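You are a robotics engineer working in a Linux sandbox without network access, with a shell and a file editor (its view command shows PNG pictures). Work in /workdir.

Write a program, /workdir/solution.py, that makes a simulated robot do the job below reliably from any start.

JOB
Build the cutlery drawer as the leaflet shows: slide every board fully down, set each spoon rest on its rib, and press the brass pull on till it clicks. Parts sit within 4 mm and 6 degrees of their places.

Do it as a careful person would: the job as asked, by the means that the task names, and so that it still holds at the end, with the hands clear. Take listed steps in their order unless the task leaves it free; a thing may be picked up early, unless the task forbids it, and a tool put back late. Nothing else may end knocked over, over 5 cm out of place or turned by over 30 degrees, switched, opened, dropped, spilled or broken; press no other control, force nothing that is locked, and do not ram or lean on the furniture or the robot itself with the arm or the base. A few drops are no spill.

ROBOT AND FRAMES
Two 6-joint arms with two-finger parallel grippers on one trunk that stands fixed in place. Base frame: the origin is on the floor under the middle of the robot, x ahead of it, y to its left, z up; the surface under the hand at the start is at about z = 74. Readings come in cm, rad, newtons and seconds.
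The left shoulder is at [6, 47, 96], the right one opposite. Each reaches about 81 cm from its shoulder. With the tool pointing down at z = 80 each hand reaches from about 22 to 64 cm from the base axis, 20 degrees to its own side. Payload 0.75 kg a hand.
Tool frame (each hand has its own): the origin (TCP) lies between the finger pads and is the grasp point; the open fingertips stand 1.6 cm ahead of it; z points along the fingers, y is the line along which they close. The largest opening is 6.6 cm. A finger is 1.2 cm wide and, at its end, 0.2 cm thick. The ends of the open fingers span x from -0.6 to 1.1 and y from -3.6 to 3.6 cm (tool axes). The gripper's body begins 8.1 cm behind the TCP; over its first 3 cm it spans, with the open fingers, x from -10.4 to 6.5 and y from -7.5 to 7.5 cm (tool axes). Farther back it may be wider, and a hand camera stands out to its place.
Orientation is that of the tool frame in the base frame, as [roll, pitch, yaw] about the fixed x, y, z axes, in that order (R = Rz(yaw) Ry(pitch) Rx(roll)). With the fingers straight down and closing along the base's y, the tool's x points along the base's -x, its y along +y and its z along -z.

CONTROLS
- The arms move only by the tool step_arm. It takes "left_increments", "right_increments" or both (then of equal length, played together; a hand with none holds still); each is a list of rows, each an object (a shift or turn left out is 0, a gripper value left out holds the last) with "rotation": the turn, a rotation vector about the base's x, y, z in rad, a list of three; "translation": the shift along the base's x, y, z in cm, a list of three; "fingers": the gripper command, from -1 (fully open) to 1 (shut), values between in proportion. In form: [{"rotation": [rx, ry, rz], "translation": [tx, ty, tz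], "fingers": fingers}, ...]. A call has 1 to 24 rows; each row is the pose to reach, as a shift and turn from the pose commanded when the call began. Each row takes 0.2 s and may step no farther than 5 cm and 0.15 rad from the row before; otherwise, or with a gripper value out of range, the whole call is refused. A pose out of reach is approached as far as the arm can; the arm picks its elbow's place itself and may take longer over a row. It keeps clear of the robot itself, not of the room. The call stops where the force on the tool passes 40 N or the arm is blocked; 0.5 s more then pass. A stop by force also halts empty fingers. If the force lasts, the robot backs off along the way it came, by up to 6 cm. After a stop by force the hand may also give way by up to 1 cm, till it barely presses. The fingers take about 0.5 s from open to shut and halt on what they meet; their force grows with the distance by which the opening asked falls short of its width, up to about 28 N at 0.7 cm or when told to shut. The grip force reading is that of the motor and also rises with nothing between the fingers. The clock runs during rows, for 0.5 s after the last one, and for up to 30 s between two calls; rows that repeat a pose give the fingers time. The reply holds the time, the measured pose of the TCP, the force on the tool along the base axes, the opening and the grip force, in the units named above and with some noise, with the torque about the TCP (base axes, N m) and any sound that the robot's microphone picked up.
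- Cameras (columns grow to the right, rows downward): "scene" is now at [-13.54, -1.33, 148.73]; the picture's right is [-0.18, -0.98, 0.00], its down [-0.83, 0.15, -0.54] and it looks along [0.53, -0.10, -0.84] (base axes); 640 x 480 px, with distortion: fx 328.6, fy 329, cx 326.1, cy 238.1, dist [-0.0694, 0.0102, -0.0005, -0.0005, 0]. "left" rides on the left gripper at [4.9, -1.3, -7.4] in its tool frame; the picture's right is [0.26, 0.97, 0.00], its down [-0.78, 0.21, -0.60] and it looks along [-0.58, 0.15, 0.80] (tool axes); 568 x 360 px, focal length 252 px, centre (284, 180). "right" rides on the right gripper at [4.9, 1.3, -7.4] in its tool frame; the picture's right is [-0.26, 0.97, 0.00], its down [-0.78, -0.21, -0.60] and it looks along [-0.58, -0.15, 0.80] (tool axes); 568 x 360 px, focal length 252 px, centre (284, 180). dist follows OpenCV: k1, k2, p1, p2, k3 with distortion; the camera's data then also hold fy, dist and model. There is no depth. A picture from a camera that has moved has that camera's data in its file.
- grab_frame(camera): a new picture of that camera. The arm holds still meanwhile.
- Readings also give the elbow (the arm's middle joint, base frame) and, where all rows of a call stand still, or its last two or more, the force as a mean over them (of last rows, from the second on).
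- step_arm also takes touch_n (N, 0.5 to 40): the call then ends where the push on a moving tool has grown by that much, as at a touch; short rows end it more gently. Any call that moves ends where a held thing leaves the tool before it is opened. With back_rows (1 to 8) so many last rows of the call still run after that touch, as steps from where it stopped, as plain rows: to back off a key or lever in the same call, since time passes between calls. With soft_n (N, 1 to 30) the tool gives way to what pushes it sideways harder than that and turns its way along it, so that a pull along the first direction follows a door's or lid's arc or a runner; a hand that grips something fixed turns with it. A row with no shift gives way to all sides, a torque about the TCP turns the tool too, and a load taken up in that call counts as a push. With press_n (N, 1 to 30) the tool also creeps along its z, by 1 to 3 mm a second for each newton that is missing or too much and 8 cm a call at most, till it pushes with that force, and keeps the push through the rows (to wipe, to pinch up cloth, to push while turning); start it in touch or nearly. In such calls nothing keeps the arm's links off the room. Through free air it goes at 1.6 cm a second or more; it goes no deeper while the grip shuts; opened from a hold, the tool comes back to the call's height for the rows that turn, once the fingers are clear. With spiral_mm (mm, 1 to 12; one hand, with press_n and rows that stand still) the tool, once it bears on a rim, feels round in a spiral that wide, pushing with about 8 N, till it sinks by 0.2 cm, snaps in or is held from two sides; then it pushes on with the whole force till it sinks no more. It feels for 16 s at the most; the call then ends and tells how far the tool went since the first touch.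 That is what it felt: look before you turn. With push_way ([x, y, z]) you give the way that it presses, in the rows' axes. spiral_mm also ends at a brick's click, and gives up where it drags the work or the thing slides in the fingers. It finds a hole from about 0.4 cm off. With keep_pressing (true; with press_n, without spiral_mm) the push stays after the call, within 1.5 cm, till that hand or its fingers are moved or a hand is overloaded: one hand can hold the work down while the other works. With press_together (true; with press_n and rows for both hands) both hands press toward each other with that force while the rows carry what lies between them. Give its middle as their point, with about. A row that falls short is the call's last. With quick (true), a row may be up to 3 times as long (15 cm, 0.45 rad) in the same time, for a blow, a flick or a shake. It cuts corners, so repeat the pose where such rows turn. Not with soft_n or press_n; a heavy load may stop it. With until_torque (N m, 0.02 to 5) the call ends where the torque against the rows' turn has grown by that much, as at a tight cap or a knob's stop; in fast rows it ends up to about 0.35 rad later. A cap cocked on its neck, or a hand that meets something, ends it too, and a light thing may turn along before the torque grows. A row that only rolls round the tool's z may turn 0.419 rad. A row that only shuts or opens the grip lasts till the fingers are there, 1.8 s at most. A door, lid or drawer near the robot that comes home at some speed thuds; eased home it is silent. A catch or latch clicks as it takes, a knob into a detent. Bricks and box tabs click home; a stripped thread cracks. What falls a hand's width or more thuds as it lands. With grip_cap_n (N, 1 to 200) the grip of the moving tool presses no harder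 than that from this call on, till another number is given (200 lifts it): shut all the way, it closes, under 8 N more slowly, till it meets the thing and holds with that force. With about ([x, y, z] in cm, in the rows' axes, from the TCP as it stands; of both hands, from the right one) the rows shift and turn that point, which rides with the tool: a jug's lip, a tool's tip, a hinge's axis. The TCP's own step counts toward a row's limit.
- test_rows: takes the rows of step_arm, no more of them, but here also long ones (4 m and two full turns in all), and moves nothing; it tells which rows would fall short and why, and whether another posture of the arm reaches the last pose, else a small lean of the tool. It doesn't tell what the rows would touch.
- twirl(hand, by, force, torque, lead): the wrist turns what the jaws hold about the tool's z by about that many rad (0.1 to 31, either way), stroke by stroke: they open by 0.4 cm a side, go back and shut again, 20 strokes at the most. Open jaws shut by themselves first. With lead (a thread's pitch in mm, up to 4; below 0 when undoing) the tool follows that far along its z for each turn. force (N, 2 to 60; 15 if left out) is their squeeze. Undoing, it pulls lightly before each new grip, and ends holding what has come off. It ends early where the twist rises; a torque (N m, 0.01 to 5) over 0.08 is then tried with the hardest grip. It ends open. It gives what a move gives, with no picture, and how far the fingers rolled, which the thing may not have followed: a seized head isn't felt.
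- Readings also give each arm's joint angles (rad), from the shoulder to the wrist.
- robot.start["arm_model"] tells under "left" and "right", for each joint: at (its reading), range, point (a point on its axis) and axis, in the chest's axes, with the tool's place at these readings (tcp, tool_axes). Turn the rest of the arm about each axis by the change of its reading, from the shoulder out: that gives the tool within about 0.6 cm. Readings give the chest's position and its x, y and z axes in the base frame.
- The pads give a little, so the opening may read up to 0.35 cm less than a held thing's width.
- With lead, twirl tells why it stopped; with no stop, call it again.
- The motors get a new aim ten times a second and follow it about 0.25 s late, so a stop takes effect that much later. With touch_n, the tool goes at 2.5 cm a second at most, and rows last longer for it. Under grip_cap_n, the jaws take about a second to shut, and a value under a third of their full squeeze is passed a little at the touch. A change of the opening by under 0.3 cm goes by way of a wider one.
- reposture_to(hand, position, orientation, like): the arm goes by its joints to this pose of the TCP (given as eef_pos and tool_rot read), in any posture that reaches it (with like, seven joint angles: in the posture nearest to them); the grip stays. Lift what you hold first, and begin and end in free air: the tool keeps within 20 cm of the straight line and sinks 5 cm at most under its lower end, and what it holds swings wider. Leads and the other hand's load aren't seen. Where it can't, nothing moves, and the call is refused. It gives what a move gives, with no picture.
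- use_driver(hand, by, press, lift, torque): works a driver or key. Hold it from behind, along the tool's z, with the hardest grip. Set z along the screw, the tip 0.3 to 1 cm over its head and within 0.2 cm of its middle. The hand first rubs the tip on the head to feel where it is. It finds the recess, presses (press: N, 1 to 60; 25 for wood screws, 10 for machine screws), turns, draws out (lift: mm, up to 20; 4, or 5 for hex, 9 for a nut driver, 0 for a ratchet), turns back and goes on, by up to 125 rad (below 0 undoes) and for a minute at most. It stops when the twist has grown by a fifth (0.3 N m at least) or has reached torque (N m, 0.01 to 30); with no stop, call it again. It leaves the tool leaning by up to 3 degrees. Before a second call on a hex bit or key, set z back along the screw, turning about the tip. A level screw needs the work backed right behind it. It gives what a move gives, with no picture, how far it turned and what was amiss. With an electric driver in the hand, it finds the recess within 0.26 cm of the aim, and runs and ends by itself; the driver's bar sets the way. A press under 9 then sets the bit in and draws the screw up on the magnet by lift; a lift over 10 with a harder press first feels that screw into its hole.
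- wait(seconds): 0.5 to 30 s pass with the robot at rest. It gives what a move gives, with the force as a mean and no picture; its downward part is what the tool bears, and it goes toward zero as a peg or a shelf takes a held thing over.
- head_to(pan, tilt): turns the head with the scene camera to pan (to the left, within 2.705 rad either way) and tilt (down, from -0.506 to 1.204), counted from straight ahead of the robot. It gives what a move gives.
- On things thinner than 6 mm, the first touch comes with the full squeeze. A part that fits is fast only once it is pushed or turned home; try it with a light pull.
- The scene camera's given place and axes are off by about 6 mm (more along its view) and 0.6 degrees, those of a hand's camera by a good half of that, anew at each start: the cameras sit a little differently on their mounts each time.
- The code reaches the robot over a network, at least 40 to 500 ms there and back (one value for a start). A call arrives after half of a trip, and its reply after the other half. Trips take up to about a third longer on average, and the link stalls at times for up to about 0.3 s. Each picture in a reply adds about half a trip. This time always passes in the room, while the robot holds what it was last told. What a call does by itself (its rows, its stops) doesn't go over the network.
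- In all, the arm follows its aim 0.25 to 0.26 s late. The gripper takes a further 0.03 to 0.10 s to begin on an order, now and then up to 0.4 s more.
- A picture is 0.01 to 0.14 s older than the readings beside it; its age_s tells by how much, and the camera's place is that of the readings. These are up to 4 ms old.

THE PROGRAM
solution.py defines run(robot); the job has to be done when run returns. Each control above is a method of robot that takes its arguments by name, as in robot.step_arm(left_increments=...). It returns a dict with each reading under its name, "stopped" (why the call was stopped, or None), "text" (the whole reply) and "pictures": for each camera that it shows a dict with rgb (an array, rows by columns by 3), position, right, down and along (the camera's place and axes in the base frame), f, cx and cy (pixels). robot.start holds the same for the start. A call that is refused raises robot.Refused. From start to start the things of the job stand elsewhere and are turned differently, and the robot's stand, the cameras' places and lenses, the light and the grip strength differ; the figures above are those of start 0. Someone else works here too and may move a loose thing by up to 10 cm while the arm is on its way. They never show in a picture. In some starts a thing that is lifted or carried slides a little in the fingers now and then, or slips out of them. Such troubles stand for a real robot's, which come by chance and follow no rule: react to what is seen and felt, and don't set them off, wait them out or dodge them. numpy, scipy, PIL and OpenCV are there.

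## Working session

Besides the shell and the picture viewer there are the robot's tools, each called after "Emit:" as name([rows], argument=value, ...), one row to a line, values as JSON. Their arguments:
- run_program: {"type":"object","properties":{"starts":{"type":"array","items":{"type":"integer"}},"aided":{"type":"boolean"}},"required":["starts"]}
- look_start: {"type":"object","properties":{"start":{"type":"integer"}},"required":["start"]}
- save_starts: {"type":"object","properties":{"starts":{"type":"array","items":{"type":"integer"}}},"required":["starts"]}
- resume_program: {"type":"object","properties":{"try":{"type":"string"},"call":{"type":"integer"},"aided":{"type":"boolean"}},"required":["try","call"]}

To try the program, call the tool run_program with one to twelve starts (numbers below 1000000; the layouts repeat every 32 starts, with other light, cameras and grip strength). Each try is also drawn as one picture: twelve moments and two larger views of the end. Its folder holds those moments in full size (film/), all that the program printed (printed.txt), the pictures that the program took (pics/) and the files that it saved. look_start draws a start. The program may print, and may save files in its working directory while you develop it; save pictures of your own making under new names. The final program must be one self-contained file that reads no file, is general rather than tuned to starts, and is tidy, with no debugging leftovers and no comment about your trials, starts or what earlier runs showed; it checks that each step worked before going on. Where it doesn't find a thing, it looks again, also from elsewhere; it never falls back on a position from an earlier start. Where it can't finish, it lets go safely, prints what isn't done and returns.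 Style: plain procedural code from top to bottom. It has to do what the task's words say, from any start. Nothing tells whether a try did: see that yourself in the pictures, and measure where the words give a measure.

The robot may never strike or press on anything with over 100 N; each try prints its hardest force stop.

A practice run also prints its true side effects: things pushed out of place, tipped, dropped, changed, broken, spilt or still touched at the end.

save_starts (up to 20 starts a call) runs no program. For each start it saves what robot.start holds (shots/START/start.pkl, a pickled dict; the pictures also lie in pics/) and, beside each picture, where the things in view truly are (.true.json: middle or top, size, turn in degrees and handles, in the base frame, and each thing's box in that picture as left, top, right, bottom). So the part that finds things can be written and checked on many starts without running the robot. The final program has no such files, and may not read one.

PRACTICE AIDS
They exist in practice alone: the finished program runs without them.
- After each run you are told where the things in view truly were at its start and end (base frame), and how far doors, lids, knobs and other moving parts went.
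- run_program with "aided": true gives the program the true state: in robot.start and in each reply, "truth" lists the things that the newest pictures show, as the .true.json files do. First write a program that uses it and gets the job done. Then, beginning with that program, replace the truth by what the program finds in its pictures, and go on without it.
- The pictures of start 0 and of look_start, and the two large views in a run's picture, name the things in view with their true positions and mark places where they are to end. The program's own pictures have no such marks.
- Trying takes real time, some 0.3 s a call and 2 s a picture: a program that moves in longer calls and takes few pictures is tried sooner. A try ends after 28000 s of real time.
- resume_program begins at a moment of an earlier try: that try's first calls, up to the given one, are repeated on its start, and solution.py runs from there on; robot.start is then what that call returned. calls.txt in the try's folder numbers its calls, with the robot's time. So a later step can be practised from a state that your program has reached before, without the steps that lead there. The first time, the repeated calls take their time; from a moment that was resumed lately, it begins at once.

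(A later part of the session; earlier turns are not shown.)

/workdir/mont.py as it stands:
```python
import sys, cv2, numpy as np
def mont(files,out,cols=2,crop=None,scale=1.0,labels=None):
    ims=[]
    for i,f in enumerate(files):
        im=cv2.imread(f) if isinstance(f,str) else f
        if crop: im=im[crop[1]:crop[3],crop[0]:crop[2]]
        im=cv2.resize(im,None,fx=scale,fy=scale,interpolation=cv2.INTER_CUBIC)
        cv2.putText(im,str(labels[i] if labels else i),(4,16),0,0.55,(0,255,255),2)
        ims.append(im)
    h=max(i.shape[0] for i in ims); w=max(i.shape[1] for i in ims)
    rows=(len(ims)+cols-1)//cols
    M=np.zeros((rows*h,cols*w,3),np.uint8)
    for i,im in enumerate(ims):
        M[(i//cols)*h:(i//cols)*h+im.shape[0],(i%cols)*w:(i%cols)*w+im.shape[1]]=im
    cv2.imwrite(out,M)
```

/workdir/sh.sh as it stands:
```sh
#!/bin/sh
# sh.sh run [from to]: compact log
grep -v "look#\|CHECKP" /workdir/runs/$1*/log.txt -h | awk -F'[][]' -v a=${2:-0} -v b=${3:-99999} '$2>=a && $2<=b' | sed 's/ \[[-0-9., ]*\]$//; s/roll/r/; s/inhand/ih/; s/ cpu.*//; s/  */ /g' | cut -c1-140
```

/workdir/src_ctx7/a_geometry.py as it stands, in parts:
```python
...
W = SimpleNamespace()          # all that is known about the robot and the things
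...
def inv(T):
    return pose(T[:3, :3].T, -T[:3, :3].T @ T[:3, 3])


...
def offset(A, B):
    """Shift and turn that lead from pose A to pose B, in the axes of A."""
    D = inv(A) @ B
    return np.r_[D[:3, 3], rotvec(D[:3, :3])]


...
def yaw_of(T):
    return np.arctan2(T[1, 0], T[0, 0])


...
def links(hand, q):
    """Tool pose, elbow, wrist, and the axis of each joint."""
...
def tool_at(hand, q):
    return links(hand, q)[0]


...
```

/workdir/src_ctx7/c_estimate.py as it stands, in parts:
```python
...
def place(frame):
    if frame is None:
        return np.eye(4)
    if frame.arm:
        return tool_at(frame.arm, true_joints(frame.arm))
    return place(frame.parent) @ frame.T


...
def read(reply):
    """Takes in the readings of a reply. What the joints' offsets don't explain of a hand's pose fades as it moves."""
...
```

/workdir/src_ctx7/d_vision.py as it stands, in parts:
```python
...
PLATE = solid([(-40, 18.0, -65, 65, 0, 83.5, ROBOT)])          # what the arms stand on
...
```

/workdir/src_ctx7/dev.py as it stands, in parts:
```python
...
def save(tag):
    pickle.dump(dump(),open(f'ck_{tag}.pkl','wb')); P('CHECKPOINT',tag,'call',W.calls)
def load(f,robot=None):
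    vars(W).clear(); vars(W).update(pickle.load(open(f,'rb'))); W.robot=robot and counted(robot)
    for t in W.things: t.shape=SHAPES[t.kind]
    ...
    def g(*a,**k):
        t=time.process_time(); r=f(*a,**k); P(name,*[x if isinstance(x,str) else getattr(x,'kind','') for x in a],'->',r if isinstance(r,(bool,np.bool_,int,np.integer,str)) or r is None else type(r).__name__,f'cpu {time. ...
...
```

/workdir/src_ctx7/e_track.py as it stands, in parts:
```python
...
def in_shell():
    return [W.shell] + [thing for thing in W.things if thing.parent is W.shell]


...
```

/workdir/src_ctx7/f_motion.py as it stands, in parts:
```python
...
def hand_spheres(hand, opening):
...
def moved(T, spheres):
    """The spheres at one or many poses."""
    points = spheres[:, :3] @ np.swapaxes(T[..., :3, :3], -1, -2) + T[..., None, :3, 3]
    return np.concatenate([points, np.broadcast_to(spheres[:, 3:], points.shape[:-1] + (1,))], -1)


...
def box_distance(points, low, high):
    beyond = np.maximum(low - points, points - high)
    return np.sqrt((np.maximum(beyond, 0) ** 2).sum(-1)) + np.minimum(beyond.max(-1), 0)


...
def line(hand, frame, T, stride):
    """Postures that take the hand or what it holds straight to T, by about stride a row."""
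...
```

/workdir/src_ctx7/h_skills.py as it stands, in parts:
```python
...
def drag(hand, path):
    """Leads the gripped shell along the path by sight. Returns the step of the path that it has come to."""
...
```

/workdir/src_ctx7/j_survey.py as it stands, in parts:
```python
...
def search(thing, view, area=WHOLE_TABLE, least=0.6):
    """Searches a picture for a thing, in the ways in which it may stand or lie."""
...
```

```bash
cd /workdir; for s in 106 121 126; do echo == $s; ./sh.sh 032_start$s 150 | grep "WAY\|SHELL\|False\|STOP\|find_again\|make_room\|withdraw" | grep -v "find " | sed 's/\[ *[-0-9. ]*\] \([0-9.]*\) real.*/\1/; s/withdraw<\([a-z_]*\).*/wd/' | cut -c1-60 | tr '\n' ';'; echo; done
```

```text
== 106
[191] inspect pull -> False;[272] WAY end board left 0 6.9;[472] SHELL [40. -5.] 146 goal [40. -5.] 146;[480] WAY end board left 1 6.9;[573] WAY long divider left 0 6.5;[669] WAY long divider left 1 6.4;[780] WAY long divider left 2 5.9;[892] WAY cross divider right 0 6.8;[994] wd;[1227] slide_shell -> False;[1227] SHELL [41. -5.] 150 goal [32. -7.] -94;[1238] WAY cross divider right 1 5.3;[1349] WAY spoon rest right 2 7.0;[1475] WAY spoon rest right 3 7.0;[1730] slide_shell -> False;[1730] SHELL [41. -4.] 153 goal [34. -8.] -95;[1741] WAY spoon rest right 1 5.4;[1812] wd;[2024] slide_shell -> False;[2024] SHELL [41. -4.] 156 goal [36. -7.] -92;[2192] slide_shell -> False;[2192] SHELL [41. -4.] 158 goal [35. -7.] -94;[2283] SHELL [41. -8.] -86 goal [41. -8.] -86;[2291] WAY spoon rest right 0 5.3;[2300] pick -> False;[2313] find_again spoon rest -> True;[2313] WAY spoon rest right 0 7.4;[2445] WAY front right 0 7.0;[2547] WAY pull right 0 7.0;
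== 121
[206] WAY end board left 1 6.9;[335] SHELL [37. 1.] -180 goal [37. 1.] -180;[345] WAY end board left 0 4.4;[461] WAY long divider left 0 7.0;[555] WAY long divider left 1 6.9;[646] WAY long divider left 2 6.3;[749] WAY cross divider right 0 6.8;[854] WAY cross divider right 1 5.4;[977] WAY spoon rest right 3 6.1;[1246] slide_shell -> False;[1246] SHELL [43. 2.] 180 goal [44. -7.] -49;[1396] slide_shell -> False;[1396] SHELL [43. 2.] -178 goal [44. -5.] -45;[1543] slide_shell -> False;[1543] SHELL [43. 3.] -176 goal [45. -7.] -48;[1639] SHELL [44. -6.] -57 goal [44. -6.] -57;[1647] WAY spoon rest right 1 9.2;[1760] WAY spoon rest right 0 7.0;[1838] wd;[1851] wd;[1867] wd;[1882] wd;[1888] wd;[1991] make_room -> True;[2058] make_room -> True;[2100] SHELL [40. -7.] -40 goal [40. -7.] -40;[2106] WAY spoon rest right 2 6.4;[2218] WAY front right 0 6.9;[2303] WAY pull right 0 6.8;
== 126
[250] WAY end board left 1 6.9;[364] SHELL [37. 1.] -179 goal [37. 1.] -179;[373] WAY end board left 0 4.4;[477] WAY long divider left 0 7.0;[579] WAY long divider left 1 6.9;[670] WAY long divider left 2 6.0;[770] WAY cross divider right 0 6.8;[884] WAY cross divider right 1 6.8;[1015] WAY spoon rest right 3 6.5;[1089] wd;[1265] slide_shell -> False;[1265] SHELL [38. 0.] 180 goal [37. -3.] -69;[1275] WAY spoon rest right 2 4.5;[1513] slide_shell -> False;[1513] SHELL [38. -0.] -178 goal [37. -3.] -70;[1654] slide_shell -> False;[1654] SHELL [40. -2.] -174 goal [37. -2.] -68;[1816] slide_shell -> False;[1816] SHELL [41. -4.] -161 goal [39. -3.] -74;[1952] slide_shell -> False;[1952] SHELL [41. -4.] -157 goal [38. -3.] -71;[2021] make_room -> True;[2159] slide_shell -> False;[2159] SHELL [40. -5.] -152 goal [34. -7.] -97;[2224] SHELL [34. -6.] -95 goal [34. -6.] -95;[2232] WAY spoon rest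 right 0 8.2;[2339] WAY spoon rest right 1 6.1;[2427] WAY front right 0 7.0;[2505] WAY pull right 0 7.0;
```

```bash
cd /workdir; awk -F'[][]' '$2>=1040 && $2<=1230' runs/032_start106/log.txt | cut -c1-110 | head -70; ./sh.sh 032_start119 425 425 | grep STOP; grep -h "out of reach" runs/032_*/log.txt | sed 's/.*(row [0-9]*: //' | cut -c1-150 | sort | uniq -c | sort -rn | head
```

```text
[1040]   look#423 left C96 S92 E106 L102 L97 L126 s1.4 m101 
[1040]  put_cross<put_in x 0.3 y -0.4 -0.5 z 0.6 1.4 roll -0.4 inhand 1.7 sh 0.96 [-5.8, -8.1, -0.9]
[1040] put_in  -> True cpu 4.7
[1047] leave  -> None cpu 0.0
[1047]   look#428 right S75 E85 E98 L95 L89 L95 C86 s2.0 m88 
[1047]   look#428 left S88 E106 L93 L91 L136 C106 s1.7 m99 
[1047]   look#428 right S75 E85 E98 L95 L90 L96 C88 s1.9 m88 
[1047]   look#428 left S88 E106 L94 L90 L137 C105 s1.9 m100 
[1047] SITS True [0.1 -0.2 0.4 -0.4 -0.0 0.0] 0.97 true in shell [ 3.89 -0.1   3.3 ] tilt 0 est [ 3.83 -0.04  
[1047] make_sure  -> True cpu 1.3
[1047] CHECKPOINT 6 call 428
[1066]   look#435 scene E70 E101 L85 L89 L89 C95 C84 r86 r69 S81 F80 r89 r71 P76 s1.1 m84 
[1066] better_shell_path -> tuple cpu 0.8
[1074]   look#437 left E124 L101 L117 S68 s1.2 m92 
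[1076]   look#439 left E110 L105 L96 S62 s0.7 m84 
[1087]   look#445 scene S81 E71 E101 L74 L84 L94 C96 s3.6 m85 
[1087]   look#446 left S74 L93 s0.7 m81 
[1091]   look#448 scene S80 E71 E102 L80 L83 L90 C100 s2.9 m86 
[1091]   look#449 left S79 L77 s0.9 m78 
[1094]   look#451 scene S81 E72 E102 L73 L88 L94 C99 s2.7 m86 
[1094]   look#452 left S79 L73 s1.0 m77 
[1102]   look#456 left S79 L93 L107 s1.2 m88 
[1112]   look#460 left E95 L100 L110 L98 C80 S96 s2.0 m98 
[1115]   look#462 left L103 L95 L95 C81 S90 s1.3 m93 
[1121]   look#466 scene S78 E72 E102 L80 L88 L87 C95 s2.8 m85 
[1121]   look#467 left S75 L91 C93 s1.7 m85 
[1125]   look#469 scene S79 E71 E103 L80 L86 L87 C97 s3.0 m85 
[1125]   look#470 left S70 L90 C84 s1.1 m81 
[1128]   look#472 scene S80 E69 E104 L78 L81 L87 C97 s2.8 m84 
[1128]   look#473 left S69 L89 C90 s1.5 m82 
[1136]   look#477 left S77 E93 L95 L94 L96 C89 s1.6 m90 
[1139]   look#479 left E95 L98 L107 L95 C77 S96 s1.1 m97 
[1142]   look#481 left L97 L97 C80 S92 s0.9 m93 
[1151]   look#486 scene S78 E69 E102 L82 L78 L78 C97 s2.9 m83 
[1151]   look#487 left S72 L86 C86 s1.8 m81 
[1155]   look#489 scene S78 E71 E102 L78 L70 L75 C98 s2.9 m81 
[1155]   look#490 left S73 L87 C85 s1.1 m81 
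[1158]   look#492 scene S79 E67 E102 L74 L72 L77 C96 s2.6 m81 
[1158]   look#493 left S71 L84 C90 s1.1 m81 
[1165]   look#497 left S80 E92 E93 L89 L96 L93 C86 s2.2 m89 
[1169]   look#499 left E93 L92 L110 L89 C79 S95 s1.2 m95 
[1174]   look#502 left L92 L97 L98 C79 S91 s0.7 m91 
[1181]   look#506 scene S77 E70 E104 L78 L74 L73 C99 s2.8 m81 
[1181]   look#507 left S72 L81 C90 s1.7 m79 
[1184]   look#509 scene S77 E71 E104 L79 L70 L73 C95 s2.6 m80 
[1184]   look#510 left S72 L83 C83 s0.9 m81 
[1188]   look#512 scene S79 E68 E104 L77 L68 L72 C98 s2.7 m80 
[1188]   look#513 left S72 L84 C88 s1.0 m80 
[1195]   look#517 left S84 E84 E96 L94 L96 L98 C87 s1.7 m91 
[1198]   look#519 left E93 L92 L110 L97 C76 S96 s0.9 m96 
[1205]   look#523 left E108 L92 L97 C80 S93 s0.7 m93 
[1213]   look#528 scene S77 E69 E104 L76 L74 L70 C99 s2.6 m80 
[1213]   look#529 left S73 L79 C83 s1.9 m77 
[1217]   look#531 scene S77 E69 E104 L81 L73 L71 C97 s2.6 m80 
[1217]   look#532 left S71 L84 C83 s0.6 m79 
[1220]   look#534 scene S78 E68 E104 L74 L71 L71 C101 s2.3 m80 
[1220]   look#535 left S71 L83 C89 s1.1 m80 
[1227]   look#539 left S80 E91 L93 L96 L96 C85 s1.3 m90 
[1227] slide_shell  -> False cpu 10.0
[1227] SHELL [41. -5.] 150 goal [32. -7.] -94
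[425] STOP None ["left hand out of reach, approached as far as the arm can: row 7 (row 7: the arm would meet the robot's body; short by 0.4 
     34 the arm would meet the robot's body; short by 1.6 cm and 0.017 rad)"]
     24 the arm would meet the robot's body; short by 1.9 cm and 0.035 rad)"]
     16 the arm would meet the robot's body; short by 1.7 cm and 0.017 rad)"]
     13 the arm would meet the robot's body; short by 2.0 cm and 0.035 rad)"]
     11 the arm would meet the robot's body; short by 2.1 cm and 0.035 rad)"]
     10 the arm would meet the robot's body; short by 1.2 cm and 0.017 rad)"]
      7 the arm would meet the robot's body; short by 2.2 cm and 0.035 rad)"]
      6 the arm would meet the robot's body; short by 2.3 cm and 0.035 rad)"]
      5 the arm would meet the robot's body; short by 1.1 cm and 0.017 rad)"]
      5 the arm would meet the robot's body; short by 0.7 cm and 0.017 rad)"]
```

```bash
cd /workdir; cat tf.py | head -20; cat > dr.py <<'E'
from tf import *
import glob
run,a,b=sys.argv[1],int(sys.argv[2]),int(sys.argv[3])
for f in sorted(glob.glob(f'runs/{run}/look*.pkl')):
    n=int(f[-8:-4])
    if a<=n<=b:
        load(f)
        if W.camera_name=='scene' : continue
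        h=W.camera_name; S=place(W.shell); T=place(W.hand[h]); g=inv(S)@T; A=W.aim[h]; Tq=tool_at(h,W.q[h])
        tr=[t for t in W.truth if t['name']=='drawer shell']
        print(n,h[0],'sh',S[:2,3].round(1),round(np.degrees(yaw_of(S)),1),'tool',T[:3,3].round(1),'in shell',g[:3,3].round(1),'tw',round(np.degrees(np.arctan2(g[0,1],abs(g[1,1])))*np.sign(g[1,1]),1),'lean',round(np.degrees(np.arcsin(g[0,2]))),'op',W.opening[h],'aim-q',(A-Tq)[:3,3].round(1),'F',np.round(W.reply[h+'_force']).astype(int),'q',W.q[h][3:].round(1))
E
python dr.py 032_start106 437 539
```

```text
from solution import *
import solution as so
from mont import mont
def start(s): return SimpleNamespace(start=pickle.load(open(f'shots/{s}/start.pkl','rb')))
if __name__=='__main__':
  ims=[]
  for s in (0,23):
    r=start(s); begin(r)
    for h in HANDS:
        v=make_view(h,r.start['pictures'][h]['rgb']); m0=W.camera[h].T.copy(); t=time.time()
        print(s,h,fit(v,[W.hand[h]]),W.camera[h].T[:3,3]-m0[:3,3],time.time()-t); ims.append(overlay(v,[W.hand[h]],1.4))
  mont(ims,'v/a.png',2)
437 l sh [40.4 -5.2] 146.4 tool [48.3  3.1 86.6] in shell [ -2.  -11.4  12.6] tw -0.2 lean -9 op 3.78 aim-q [ 0.2 -0.4  1.5] F [-14  15  -2] q [-0.1  1.3  0.2]
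439 l sh [40.4 -5.2] 146.4 tool [48.2  2.9 83.3] in shell [ -2.  -11.1   9.4] tw 0.2 lean -9 op 3.78 aim-q [ 0.3 -0.5  1.6] F [-13  13   0] q [-0.1  1.2  0.2]
446 l sh [40.4 -5. ] 147.2 tool [48.1  3.4 80. ] in shell [ -1.9 -11.2   6.1] tw -8.3 lean -9 op 1.37 aim-q [1.1 0.3 2.1] F [ 14 -18   1] q [-0.1  1.2  0.4]
449 l sh [40.4 -4.7] 148.1 tool [48.   3.9 80. ] in shell [ -1.9 -11.2   6.1] tw -15.1 lean -8 op 1.55 aim-q [1.6 0.5 2.1] F [-4  1  0] q [-0.1  1.2  0.5]
452 l sh [40.5 -4.5] 148.6 tool [47.9  4.1 80. ] in shell [ -1.8 -11.2   6.1] tw -21.0 lean -8 op 1.74 aim-q [1.8 0.5 2.1] F [-8  6  0] q [-0.1  1.2  0.7]
456 l sh [40.5 -4.5] 148.7 tool [48.1  3.9 85.1] in shell [ -2.  -11.2  11.2] tw -21.0 lean -8 op 3.84 aim-q [ 0.3 -0.4  2. ] F [  8 -10  -1] q [-0.1  1.3  0.7]
460 l sh [40.6 -4.5] 148.7 tool [48.   4.  86.4] in shell [ -1.9 -11.1  12.4] tw 0.0 lean -9 op 3.84 aim-q [ 0.4 -0.4  2. ] F [ 0 -1 -2] q [-0.1  1.3 -2.9]
462 l sh [40.5 -4.5] 148.8 tool [48.1  3.8 83.6] in shell [ -2.2 -11.1   9.7] tw 0.3 lean -10 op 3.84 aim-q [ 0.4 -0.3  1.8] F [  9 -11   1] q [-0.1  1.2 -2.9]
467 l sh [40.5 -4.6] 148.6 tool [47.9  4.  79.9] in shell [ -1.9 -11.2   6. ] tw -6.4 lean -8 op 1.32 aim-q [ 1.1 -0.1  1.9] F [-5  4  1] q [-0.1  1.2 -2.8]
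470 l sh [40.6 -4.6] 148.6 tool [48.2  3.9 79.9] in shell [ -2.1 -11.2   6. ] tw -13.0 lean -8 op 1.5 aim-q [1.4 0.1 1.9] F [-12  10   0] q [-0.1  1.2 -2.6]
473 l sh [40.7 -4.6] 148.7 tool [48.4  3.8 79.9] in shell [ -2.1 -11.2   6. ] tw -19.2 lean -7 op 1.75 aim-q [1.6 0.3 2. ] F [-8  5 -1] q [-0.1  1.2 -2.5]
477 l sh [40.7 -4.6] 148.8 tool [48.2  3.9 84.3] in shell [ -2.  -11.2  10.4] tw -18.8 lean -7 op 3.85 aim-q [ 0.4 -0.4  2.4] F [ 15 -18  -1] q [-0.1  1.3 -2.5]
479 l sh [40.6 -4.6] 148.8 tool [48.2  4.  86.4] in shell [ -2.  -11.3  12.5] tw -0.0 lean -9 op 3.85 aim-q [ 0.3 -0.4  2.1] F [-8  7 -3] q [-0.1  1.3 -2.9]
481 l sh [40.6 -4.6] 148.8 tool [48.   3.8 83.3] in shell [ -2.  -11.1   9.4] tw 0.3 lean -9 op 3.85 aim-q [ 0.5 -0.4  2.3] F [ 4 -4 -2] q [-0.1  1.2 -2.9]
487 l sh [40.7 -4.7] 148.7 tool [48.2  3.9 79.9] in shell [ -1.9 -11.2   6.1] tw -6.7 lean -8 op 1.28 aim-q [ 1. -0.  2.] F [-16  15  -3] q [-0.1  1.2 -2.7]
490 l sh [40.8 -4.7] 148.7 tool [48.4  3.7 79.9] in shell [ -2.2 -11.2   6. ] tw -13.4 lean -8 op 1.54 aim-q [1.2 0.3 2. ] F [  7 -11  -1] q [-0.1  1.2 -2.6]
493 l sh [40.9 -4.7] 149.1 tool [48.5  3.7 80. ] in shell [ -2.3 -11.2   6.1] tw -19.0 lean -8 op 1.77 aim-q [1.4 0.4 2. ] F [-4  2 -2] q [-0.1  1.2 -2.5]
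497 l sh [40.8 -4.7] 149.1 tool [48.5  3.5 85.2] in shell [ -2.4 -10.9  11.3] tw -18.6 lean -8 op 3.83 aim-q [ 0.3 -0.2  1.7] F [ 3 -4  0] q [-0.1  1.3 -2.5]
499 l sh [40.7 -4.7] 149.5 tool [48.2  4.  85.9] in shell [ -2.1 -11.3  12. ] tw 0.1 lean -9 op 3.83 aim-q [ 0.3 -0.3  2.1] F [ 13 -14   0] q [-0.1  1.3 -2.9]
502 l sh [40.7 -4.7] 149.5 tool [48.2  3.8 83.3] in shell [ -2.2 -11.1   9.4] tw 0.3 lean -9 op 3.83 aim-q [ 0.4 -0.3  1.9] F [-2  2 -1] q [-0.1  1.2 -2.9]
507 l sh [40.8 -4.7] 149.4 tool [48.1  4.  79.9] in shell [ -1.9 -11.2   6.1] tw -6.4 lean -9 op 1.3 aim-q [ 1.2 -0.1  2.1] F [-4  4  0] q [-0.1  1.1 -2.7]
510 l sh [40.8 -4.6] 149.5 tool [48.3  3.9 79.9] in shell [ -2.1 -11.2   6. ] tw -12.1 lean -8 op 1.47 aim-q [1.5 0.1 2.1] F [  7 -12   2] q [-0.1  1.2 -2.6]
513 l sh [40.9 -4.7] 149.6 tool [48.4  3.8 79.9] in shell [ -2.1 -11.2   6. ] tw -17.8 lean -8 op 1.67 aim-q [1.6 0.3 2.2] F [-13  13  -3] q [-0.1  1.2 -2.5]
517 l sh [40.9 -4.7] 149.6 tool [48.5  4.  85.1] in shell [ -2.2 -11.3  11.2] tw -18.0 lean -8 op 3.79 aim-q [ 0.4 -0.3  1.9] F [ 6 -8  0] q [-0.1  1.3 -2.5]
519 l sh [40.8 -4.7] 149.7 tool [48.3  4.  86.7] in shell [ -2.1 -11.3  12.8] tw -0.1 lean -9 op 3.79 aim-q [ 0.3 -0.4  1.5] F [-13  14  -1] q [-0.1  1.3 -2.9]
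523 l sh [40.7 -4.7] 149.7 tool [48.1  4.1 83.3] in shell [ -1.9 -11.2   9.4] tw -0.1 lean -9 op 3.79 aim-q [ 0.4 -0.5  2.1] F [-7  8 -2] q [-0.1  1.2 -2.9]
529 l sh [40.9 -4.7] 149.6 tool [48.3  3.9 79.8] in shell [ -2.  -11.2   6. ] tw -6.0 lean -9 op 1.27 aim-q [ 0.9 -0.1  1.8] F [-2  1  0] q [-0.1  1.1 -2.7]
532 l sh [40.9 -4.7] 149.6 tool [48.5  3.7 79.8] in shell [ -2.3 -11.2   5.9] tw -11.4 lean -9 op 1.43 aim-q [1.2 0.2 1.9] F [  8 -11   0] q [-0.1  1.2 -2.6]
535 l sh [40.9 -4.7] 149.7 tool [48.5  3.8 79.8] in shell [ -2.3 -11.2   5.9] tw -16.1 lean -9 op 1.64 aim-q [1.4 0.3 1.9] F [-14  13  -1] q [-0.1  1.2 -2.6]
539 l sh [40.9 -4.7] 149.8 tool [48.5  3.7 84.3] in shell [ -2.3 -11.1  10.4] tw -15.5 lean -9 op 3.77 aim-q [ 0.3 -0.3  2.1] F [ 8 -8 -2] q [-0.1  1.3 -2.6]
```

```bash
cd /workdir; grep -n "PLATE\|MAST" src/*.py | head; cat src/a_geometry.py | sed -n 75,175p; grep -h "left the tool" runs/*/log.txt runs/*/printed.txt | cut -c1-100 | head
```

```text
src/d_vision.py:3:PLATE = solid([(-40, 18.0, -65, 65, 0, 83.5, ROBOT)])          # what the arms stand on
src/d_vision.py:4:MAST = solid([(-35, -8, -10, 10, 83.5, 170, ROBOT)])
src/d_vision.py:29:    every = [(thing, thing.shape, place(thing)) for thing in W.things] + [(None, PLATE, np.eye(4))]
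src/f_motion.py:38:    return [(thing.shape, place(thing)) for thing in standing] + [(PLATE, np.eye(4)), (MAST, np.eye(4))]

def offset(A, B):
    """Shift and turn that lead from pose A to pose B, in the axes of A."""
    D = inv(A) @ B
    return np.r_[D[:3, 3], rotvec(D[:3, :3])]


def between(A, B, share):
    return A @ nudge(offset(A, B) * share)


def yaw_of(T):
    return np.arctan2(T[1, 0], T[0, 0])


def wrap(angle):
    return (angle + np.pi) % (2 * np.pi) - np.pi


def adjoint(T):
    """Turns a small shift and turn in the axes of T into a twist about the base's origin."""
    R, A = T[:3, :3], np.zeros((6, 6))
    A[:3, :3] = A[3:, 3:] = R
    A[:3, 3:] = np.cross(T[:3, 3], R.T).T
    return A


def spread(cm, degrees):
    return np.r_[np.broadcast_to(cm, 3), np.radians(np.broadcast_to(degrees, 3))]


# ------------------------------------------------------------------ the arms

MIRROR = {'left': -1, 'right': 1}
UPPER_ARM, ELBOW_KINK, FOREARM, WRIST_TO_TCP = np.hypot(30, 6), np.arctan2(6, 30), 30.0, 20.0
LONGEST = 59.9                 # shoulder to wrist, short of a straight elbow
JOINT_LOW = np.array([-2.9, -1.7, 0.1, -2.95, 0.25, -2.95])
JOINT_HIGH = np.array([2.9, 1.17, 2.95, 2.95, 2.12, 2.95])
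DEAD_BAND = np.array([5, 12, 9, 1.5, 1, 5]) / 1000                 # what friction holds back
SAG = np.array([0, -21, -10, 0, 0, 0]) / 1000                       # how far the commands lie off, for the weight
STIFFNESS = np.array([40, 150, 130, 25, 100, 15]) * 100            # N cm for a rad
PARKED = np.array([-0.1, -0.3, 1.7, 0, 1.5, 0])


def shoulder(hand):
    return np.array([6.0, -47.0 * MIRROR[hand], 96.0])


def links(hand, q):
    """Tool pose, elbow, wrist, and the axis of each joint."""
    s = MIRROR[hand]
    turret = rot_z(s * q[0])
    elbow = shoulder(hand) + turret @ rot_y(q[1] + ELBOW_KINK)[:, 2] * UPPER_ARM
    forearm = turret @ rot_y(q[1] + q[2])
    wrist = elbow + forearm[:, 2] * FOREARM
    rolled = forearm @ rot_z(s * q[3])
    R = rolled @ rot_y(q[4]) @ rot_z(s * q[5])
    axes = np.array([s * UP, turret[:, 1], turret[:, 1], s * forearm[:, 2], rolled[:, 1], s * R[:, 2]])
    return pose(R, wrist + R[:, 2] * WRIST_TO_TCP), elbow, wrist, axes


def tool_at(hand, q):
    return links(hand, q)[0]


def joint_twists(hand, q, about=(0, 0, 0)):
    """Motion of the tool at the point given, for a small turn of each joint."""
    _, elbow, wrist, axes = links(hand, q)
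    pivots = np.array([shoulder(hand)] * 2 + [elbow] + [wrist] * 3) - about
    return np.vstack([np.cross(pivots, axes).T, axes.T])


def joints_for(hand, T):
    """Joint angles for one or many tool poses, and about by how many cm each is within the arm's reach."""
    s = MIRROR[hand]
    wrist = T[..., :3, 3] - T[..., :3, 2] * WRIST_TO_TCP - shoulder(hand)
    far, out = np.linalg.norm(wrist, axis=-1), np.hypot(wrist[..., 0], wrist[..., 1])
    waist = np.arctan2(wrist[..., 1], wrist[..., 0])
    bend = np.arccos(np.clip((far ** 2 - UPPER_ARM ** 2 - FOREARM ** 2) / (2 * UPPER_ARM * FOREARM), -1, 1))
    lean = np.arctan2(out, wrist[..., 2]) - np.arctan2(FOREARM * np.sin(bend), UPPER_ARM + FOREARM * np.cos(bend))
    cw, sw, cp, sp = [f(angle)[..., None] for angle in (waist, lean + bend) for f in (np.cos, np.sin)]
    outward, sideways = cw * T[..., 0, :3] + sw * T[..., 1, :3], cw * T[..., 1, :3] - sw * T[..., 0, :3]
    across, ahead = cp * outward - sp * T[..., 2, :3], sp * outward + cp * T[..., 2, :3]
    q = np.stack([s * waist, lean - ELBOW_KINK, bend + ELBOW_KINK, s * np.arctan2(sideways[..., 2], across[..., 2]),
                  np.arccos(np.clip(ahead[..., 2], -1, 1)), s * np.arctan2(ahead[..., 1], -ahead[..., 0])], -1)
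    spare = 20 * np.minimum(q - JOINT_LOW, JOINT_HIGH - q).min(-1)
    return q, np.minimum(np.minimum(LONGEST - far, out - 12), spare)


def joints_near(hand, T, q):
    """Joint angles close to q that bring the tool to T, or as near as they can."""
    weight = np.array([1, 1, 1, 20, 20, 20.0])
    for _ in range(4):
        now = tool_at(hand, q)
        J = joint_twists(hand, q, now[:3, 3]) * weight[:, None]
        miss = np.r_[T[:3, 3] - now[:3, 3], rotvec(T[:3, :3] @ now[:3, :3].T)] * weight
        q = q + np.linalg.solve(J.T @ J + 0.5 * np.eye(6), J.T @ miss)
        q[2] = max(q[2], ELBOW_KINK + 0.12)
    return q


[2865] STOP stopped in row 13 (right hand): the held thing left the tool; the commanded pose is now 
```

```bash
cd /workdir; cat > bd.py <<'E'
from tf import *
import glob,re
for run in ('032_start119','032_start114'):
    L=open(f'runs/{run}/log.txt').read().split('\n'); last=None
    for i,l in enumerate(L):
        if "robot's body" in l:
            for m in L[i:]:
                k=re.search(r'look#(\d+)',m)
                if k: break
            load(f'runs/{run}/look{int(k[1]):04d}.pkl'); h='left' if 'left hand' in l else 'right'
            T=tool_at(h,W.q[h])
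            if last is not None and np.abs(T-last).max()<0.7: continue
            last=T; sp=moved(T,hand_spheres(h,W.opening[h])); g=box_distance(sp[:,:3],PLATE.low,PLATE.high)-sp[:,3]
            print(run,h,T[:3,3].round(1),'z',T[:3,2],'x',T[:3,0],'gap %.1f'%g.min(),hand_spheres(h,W.opening[h])[g.argmin()],'wrist',links(h,W.q[h])[2],'elbow',links(h,W.q[h])[1])
E
python bd.py
```

```text
032_start119 left [ 31.5 -14.1  81.4] z [ 0.53 -0.26 -0.81] x [ 0.72 -0.36  0.59] gap 0.0 [ -8.6   0.  -12.6   3. ] wrist [20.94 -8.89 97.49] elbow [ 13.49  18.98 105.73]
032_start119 left [ 31.4 -14.2  82.3] z [ 0.58 -0.28 -0.77] x [ 0.68 -0.36  0.64] gap -0.0 [ -8.6   0.  -12.6   3. ] wrist [19.87 -8.62 97.67] elbow [ 12.94  19.17 106.63]
032_start119 left [ 32.1 -14.9  82.9] z [ 0.62 -0.28 -0.74] x [ 0.66 -0.33  0.68] gap -0.1 [ -8.6   0.  -12.6   3. ] wrist [19.78 -9.22 97.58] elbow [ 12.91  18.83 105.72]
032_start119 left [ 32.6 -15.5  84.3] z [ 0.69 -0.29 -0.66] x [ 0.6  -0.27  0.75] gap -0.3 [ -8.6   0.  -12.6   3. ] wrist [18.7  -9.61 97.49] elbow [ 12.37  18.61 105.45]
032_start119 left [ 33.  -15.2  83.6] z [ 0.66 -0.31 -0.69] x [ 0.63 -0.28  0.73] gap -0.2 [ -8.6   0.  -12.6   3. ] wrist [19.82 -9.02 97.35] elbow [ 12.94  18.9  105.91]
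032_start119 left [ 31.7 -14.1  82.3] z [ 0.59 -0.25 -0.77] x [ 0.67 -0.38  0.64] gap 0.1 [ -8.6   0.  -12.6   3. ] wrist [19.84 -9.16 97.68] elbow [ 12.93  18.87 105.83]
032_start119 left [ 33.1 -16.4  84.6] z [ 0.7  -0.32 -0.63] x [ 0.55 -0.32  0.77] gap -0.1 [ -8.6   0.  -12.6   3. ] wrist [ 19.02 -10.01  97.32] elbow [ 12.54  18.37 104.57]
032_start114 right [23.5 11.2 91.2] z [ 0.65  0.62 -0.44] x [0.27 0.34 0.9 ] gap 2.5 [ -8.6   0.  -12.6   3. ] wrist [10.48 -1.2  99.91] elbow [  8.12 -25.37 117.53]
032_start114 right [25.2  9.3 90.8] z [ 0.65  0.59 -0.47] x [0.38 0.28 0.88] gap 2.7 [ -8.6   0.  -12.6   3. ] wrist [ 12.12  -2.56 100.32] elbow [  8.85 -26.31 118.36]
032_start114 right [27.1  9.8 86.3] z [ 0.71  0.57 -0.43] x [-0.35 -0.25 -0.9 ] gap -0.7 [ 5.9  1.5 -8.   1.7] wrist [12.92 -1.51 94.78] elbow [  9.59 -23.35 115.08]
```

```bash
cd /workdir; cat > dr2.py <<'E'
from tf import *
import glob,re
rows=[]
for run in sorted(glob.glob('runs/032_*'))+sorted(glob.glob('runs/031_*')):
    L=re.findall(r'look#(\d+) (\w+)',open(run+'/log.txt').read()); prev=None
    for (n0,c0),(n,c) in zip(L,L[1:]):
        if not(c0=='scene' and c!='scene' and int(n)==int(n0)+1):
            if c!='scene': prev=None
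            continue
        load(f'{run}/look{int(n):04d}.pkl'); h=c
        if W.opening[h]>2.3 or W.held[h]: prev=None; continue
        S=place(W.shell); T=place(W.hand[h]); g=inv(S)@T
        cur=(S,g,np.degrees(np.arctan2(g[0,1],abs(g[1,1])))*np.sign(g[1,1]))
        if prev is not None:
            d=offset(prev[0],S); rows.append([int(run.split('start')[1]),len(in_shell())-1,*g[:2,3],d[0],d[1],d[5],(cur[2]+prev[2])/2,cur[2],W.opening[h]])
        prev=cur
np.save('drag.npy',rows)
E
python dr2.py; python - <<'E'
import numpy as np
R=np.load('/workdir/drag.npy'); print(len(R)); s,n,px,py,vx,vy,w,twm,tw,op=R.T
for c in (9,11,13):
    mag=np.sqrt(vx**2+vy**2+(c*w)**2); lever=(c*c*w-(px*vy-py*vx))/mag; ok=mag>0.9
    print('c',c,'corr',np.corrcoef(lever[ok],tw[ok])[0,1])
c=11; mag=np.sqrt(vx**2+vy**2+(c*w)**2); lever=(c*c*w-(px*vy-py*vx))/mag
for lo,hi in((0,2),(3,7),(8,13)):
  print('parts',lo,hi)
  for a,b in((0,3),(3,6),(6,10),(10,14),(14,18),(18,30)):
    k=(n>=lo)&(n<=hi)&(abs(tw)>=a)&(abs(tw)<b); ok=k&(mag>0.9)
    if k.sum(): print(' tw',a,b,'n',k.sum(),'moving',ok.sum(),'lever',np.percentile(-lever[ok]*np.sign(tw[ok]),[10,50,90]).round(1) if ok.sum() else '','op',op[k].mean().round(2))
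E
```

```text
501
c 9 corr -0.7308307079540347
c 11 corr -0.8472545198472309
c 13 corr -0.9045515456917073
parts 0 2
 tw 0 3 n 18 moving 16 lever [-3.9  1.7  9.6] op 1.2
 tw 3 6 n 6 moving 5 lever [-4.4 -0.4  2.6] op 1.28
 tw 6 10 n 18 moving 16 lever [-2.1  1.1  5.3] op 1.35
 tw 10 14 n 45 moving 40 lever [ 3.  10.  12.9] op 1.5
 tw 14 18 n 62 moving 56 lever [ 4.5 10.5 15. ] op 1.6
 tw 18 30 n 35 moving 25 lever [ 7.5 11.4 15.3] op 1.69
parts 3 7
 tw 0 3 n 1 moving 1 lever [-7.8 -7.8 -7.8] op 1.39
 tw 3 6 n 2 moving 2 lever [1.7 2.6 3.4] op 1.25
 tw 6 10 n 2 moving 1 lever [-1.8 -1.8 -1.8] op 1.48
 tw 10 14 n 6 moving 1 lever [0.3 0.3 0.3] op 1.46
 tw 14 18 n 9 moving 3 lever [-0.1  2.1  6.6] op 1.58
 tw 18 30 n 13 moving 5 lever [-6.8  2.4  3.8] op 1.76
parts 8 13
 tw 0 3 n 24 moving 17 lever [-0.4  2.7  9.6] op 1.18
 tw 3 6 n 8 moving 6 lever [-4.  -1.7  0.8] op 1.27
 tw 6 10 n 29 moving 9 lever [-2.6  1.   3.7] op 1.35
 tw 10 14 n 100 moving 52 lever [ 4.3  8.  13.8] op 1.47
 tw 14 18 n 56 moving 20 lever [ 2.7  9.1 13.3] op 1.58
 tw 18 30 n 67 moving 22 lever [ 1.5  9.3 14.4] op 1.76
```

```bash
cd /workdir; python - <<'E'
import numpy as np
R=np.load('/workdir/drag.npy'); s,n,px,py,vx,vy,w,twm,tw,op=R.T
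def corners(a,b):
    f=np.zeros((len(R),2)); m=np.zeros(len(R))
    for x in(-a,a):
        for y in(-b,b):
            u=np.c_[vx-w*y,vy+w*x]; u/=np.linalg.norm(u,axis=1)[:,None]*4; f+=u; m+=x*u[:,1]-y*u[:,0]
    return m-(px*f[:,1]-py*f[:,0])
mag=np.sqrt(vx**2+vy**2+(14*w)**2); ok=mag>1.0
for c in (11,13,15,17,20,23):
    lever=(c*c*w-(px*vy-py*vx))/np.sqrt(vx**2+vy**2+(c*w)**2); print('c',c,'corr',np.corrcoef(lever[ok],tw[ok])[0,1])
for a,b in((17,11.8),(14,10),(12,8)): print(a,b,np.corrcoef(corners(a,b)[ok],tw[ok])[0,1])
c=17; lever=(c*c*w-(px*vy-py*vx))/np.sqrt(vx**2+vy**2+(c*w)**2)
import cv2
im=np.full((600,900,3),255,np.uint8)
for l,t,m,k in zip(lever,tw,mag,n):
    cv2.circle(im,(int(450+t*15),int(300+l*11)),int(1+min(m,3)*2),(255,0,0) if k<3 else (0,160,0) if k<8 else (0,0,255),1,cv2.LINE_AA)
for v in range(-20,21,10): cv2.line(im,(0,300+v*11),(900,300+v*11),(200,200,200)); cv2.line(im,(450+v*15,0),(450+v*15,600),(200,200,200))
cv2.imwrite('/workdir/v/b.png',im)
for st in np.unique(s):
    k=s==st; print(int(st),k.sum(),'mean step',mag[k].mean().round(1),'parts',np.unique(n[k]).astype(int),'lever when moving',np.percentile(abs(lever[k&ok]),[50,90]).round(0) if (k&ok).any() else '')
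E
```

```text
c 11 corr -0.8488306877106522
c 13 corr -0.905030895764309
c 15 corr -0.9323055151936276
c 17 corr -0.944932914590646
c 20 corr -0.9513918885590918
c 23 corr -0.9517048621559286
17 11.8 -0.9523960795727469
14 10 -0.9496765019904937
12 8 -0.9298142701131594
8 18 mean step 2.3 parts [1 9] lever when moving [13. 19.]
36 38 mean step 1.8 parts [ 1  9 10] lever when moving [15. 19.]
96 18 mean step 2.4 parts [ 1 10] lever when moving [16. 18.]
97 22 mean step 1.7 parts [1 6] lever when moving [16. 19.]
98 31 mean step 2.0 parts [1 9] lever when moving [15. 20.]
99 31 mean step 2.2 parts [1 9] lever when moving [15. 18.]
100 40 mean step 1.7 parts [ 1 10] lever when moving [12. 17.]
104 33 mean step 1.4 parts [1 4] lever when moving [13. 19.]
106 68 mean step 1.0 parts [ 1  6  9 10] lever when moving [16. 20.]
111 25 mean step 1.8 parts [ 1  6  9 11] lever when moving [10. 16.]
114 14 mean step 2.2 parts [1] lever when moving [17. 18.]
115 22 mean step 2.2 parts [1 6] lever when moving [14. 19.]
119 4 mean step 1.1 parts [1] lever when moving [7. 7.]
121 56 mean step 0.9 parts [ 1  8 10] lever when moving [14. 18.]
126 81 mean step 0.4 parts [1 8 9] lever when moving [13. 18.]
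```

View /workdir/v/b.png

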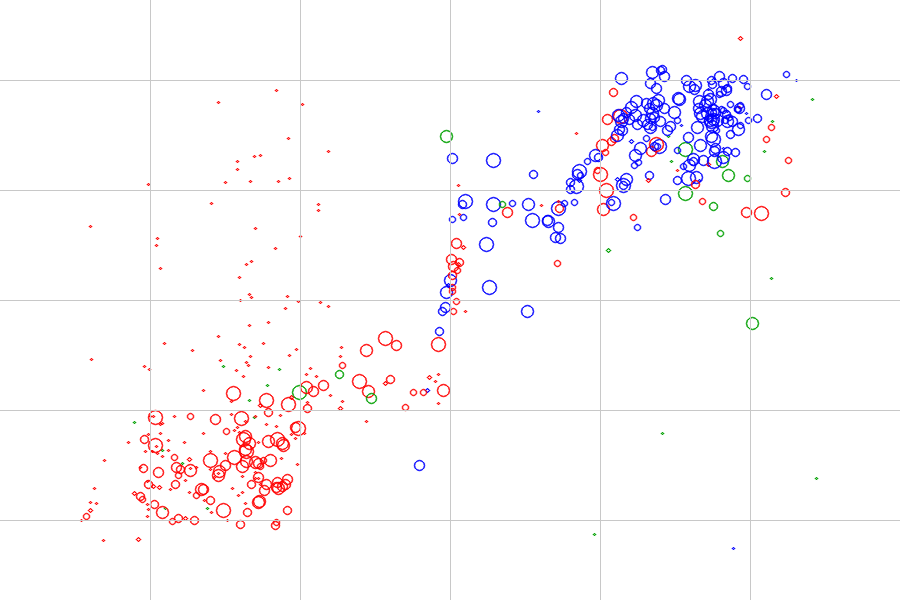

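```bash
cd /workdir; awk -F'[][]' '($2>=400 && $2<=445)||($2>=635 && $2<=660)' runs/032_start104/log.txt | cut -c1-110 | head -40; sed -n 1,275p src/d_vision.py | grep -n "^def " ; sed -n '/^def fit(/,/^$/p' src/d_vision.py
```

```text
[400]   look#164 scene S51 E51 s0.3 m57 REJECT
[400]   look#165 right S86 E87 s0.5 m86 
[403]   look#167 scene S51 E51 s0.3 m57 REJECT
[403]   look#168 right S87 E86 s0.7 m87 
[406]   look#170 scene S51 E51 s0.3 m56 REJECT
[406]   look#171 right S85 E86 s0.4 m86 
[409]   look#173 scene S51 E51 s0.4 m55 REJECT
[409]   look#174 right S84 E87 s0.4 m85 
[416]   look#178 right S77 E81 s0.5 m78 
[423]   look#182 right E65 C99 C90 S98 s1.5 m92 
[428]   look#185 right E67 C102 S46 s1.1 m91 
[431] slide_shell  -> False cpu 9.3
[431] SHELL [45. -5.] 2 goal [41. -5.] -41
[440]   look#191 scene E50 E85 L85 L80 L78 C67 C78 r59 r81 S61 F78 P100 r75 r59 s2.0 m73 
[444]   look#194 scene E85 L84 L80 L79 C65 C76 r59 r81 F77 P102 r75 r60 s1.5 m78 
[444]   find scene shell 0.65/0.12 True [46. -5.] -58,3,0,-88°
[635]   look#282 scene E51 L138 L77 L78 C64 C74 r63 r81 F79 P104 r75 r61 S67 E49 s1.4 m73 
[635] better_shell_path -> tuple cpu 4.4
[648]   look#286 right C98 C87 S57 E65 s1.0 m75 
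[651]   look#288 right C101 S48 E57 s1.2 m82 
[654] slide_shell  -> False cpu 1.9
[654] SHELL [45. -5.] 2 goal [41. -7.] -38
8:def along(start, end):
15:def arm_bodies(hand, q, opening):
27:def bodies():
35:def hit_pieces(pieces, origin, rays):
50:def cast(scene, origin, rays):
74:def soft(x):
78:def tints(image):
95:def make_view(name, rgb):
104:def take_view(name):
108:def project(view, points):
113:def pixel_rays(view, uv):
118:def edge_samples(view, scene, wanted, gap):
156:def edge_profiles(view, S, reach):
180:def attraction(strength, fraction, width):
195:def sample_twists(view, S):
202:def sample_jacobian(view, scene, S):
209:def sample_weights(view, S, scores):
215:def align(J, now, profiles, widths, tries):
235:def fit(view, wanted):
def fit(view, wanted):
    """Corrects the estimate till the edges of the wanted frames lie on those in the picture.
```

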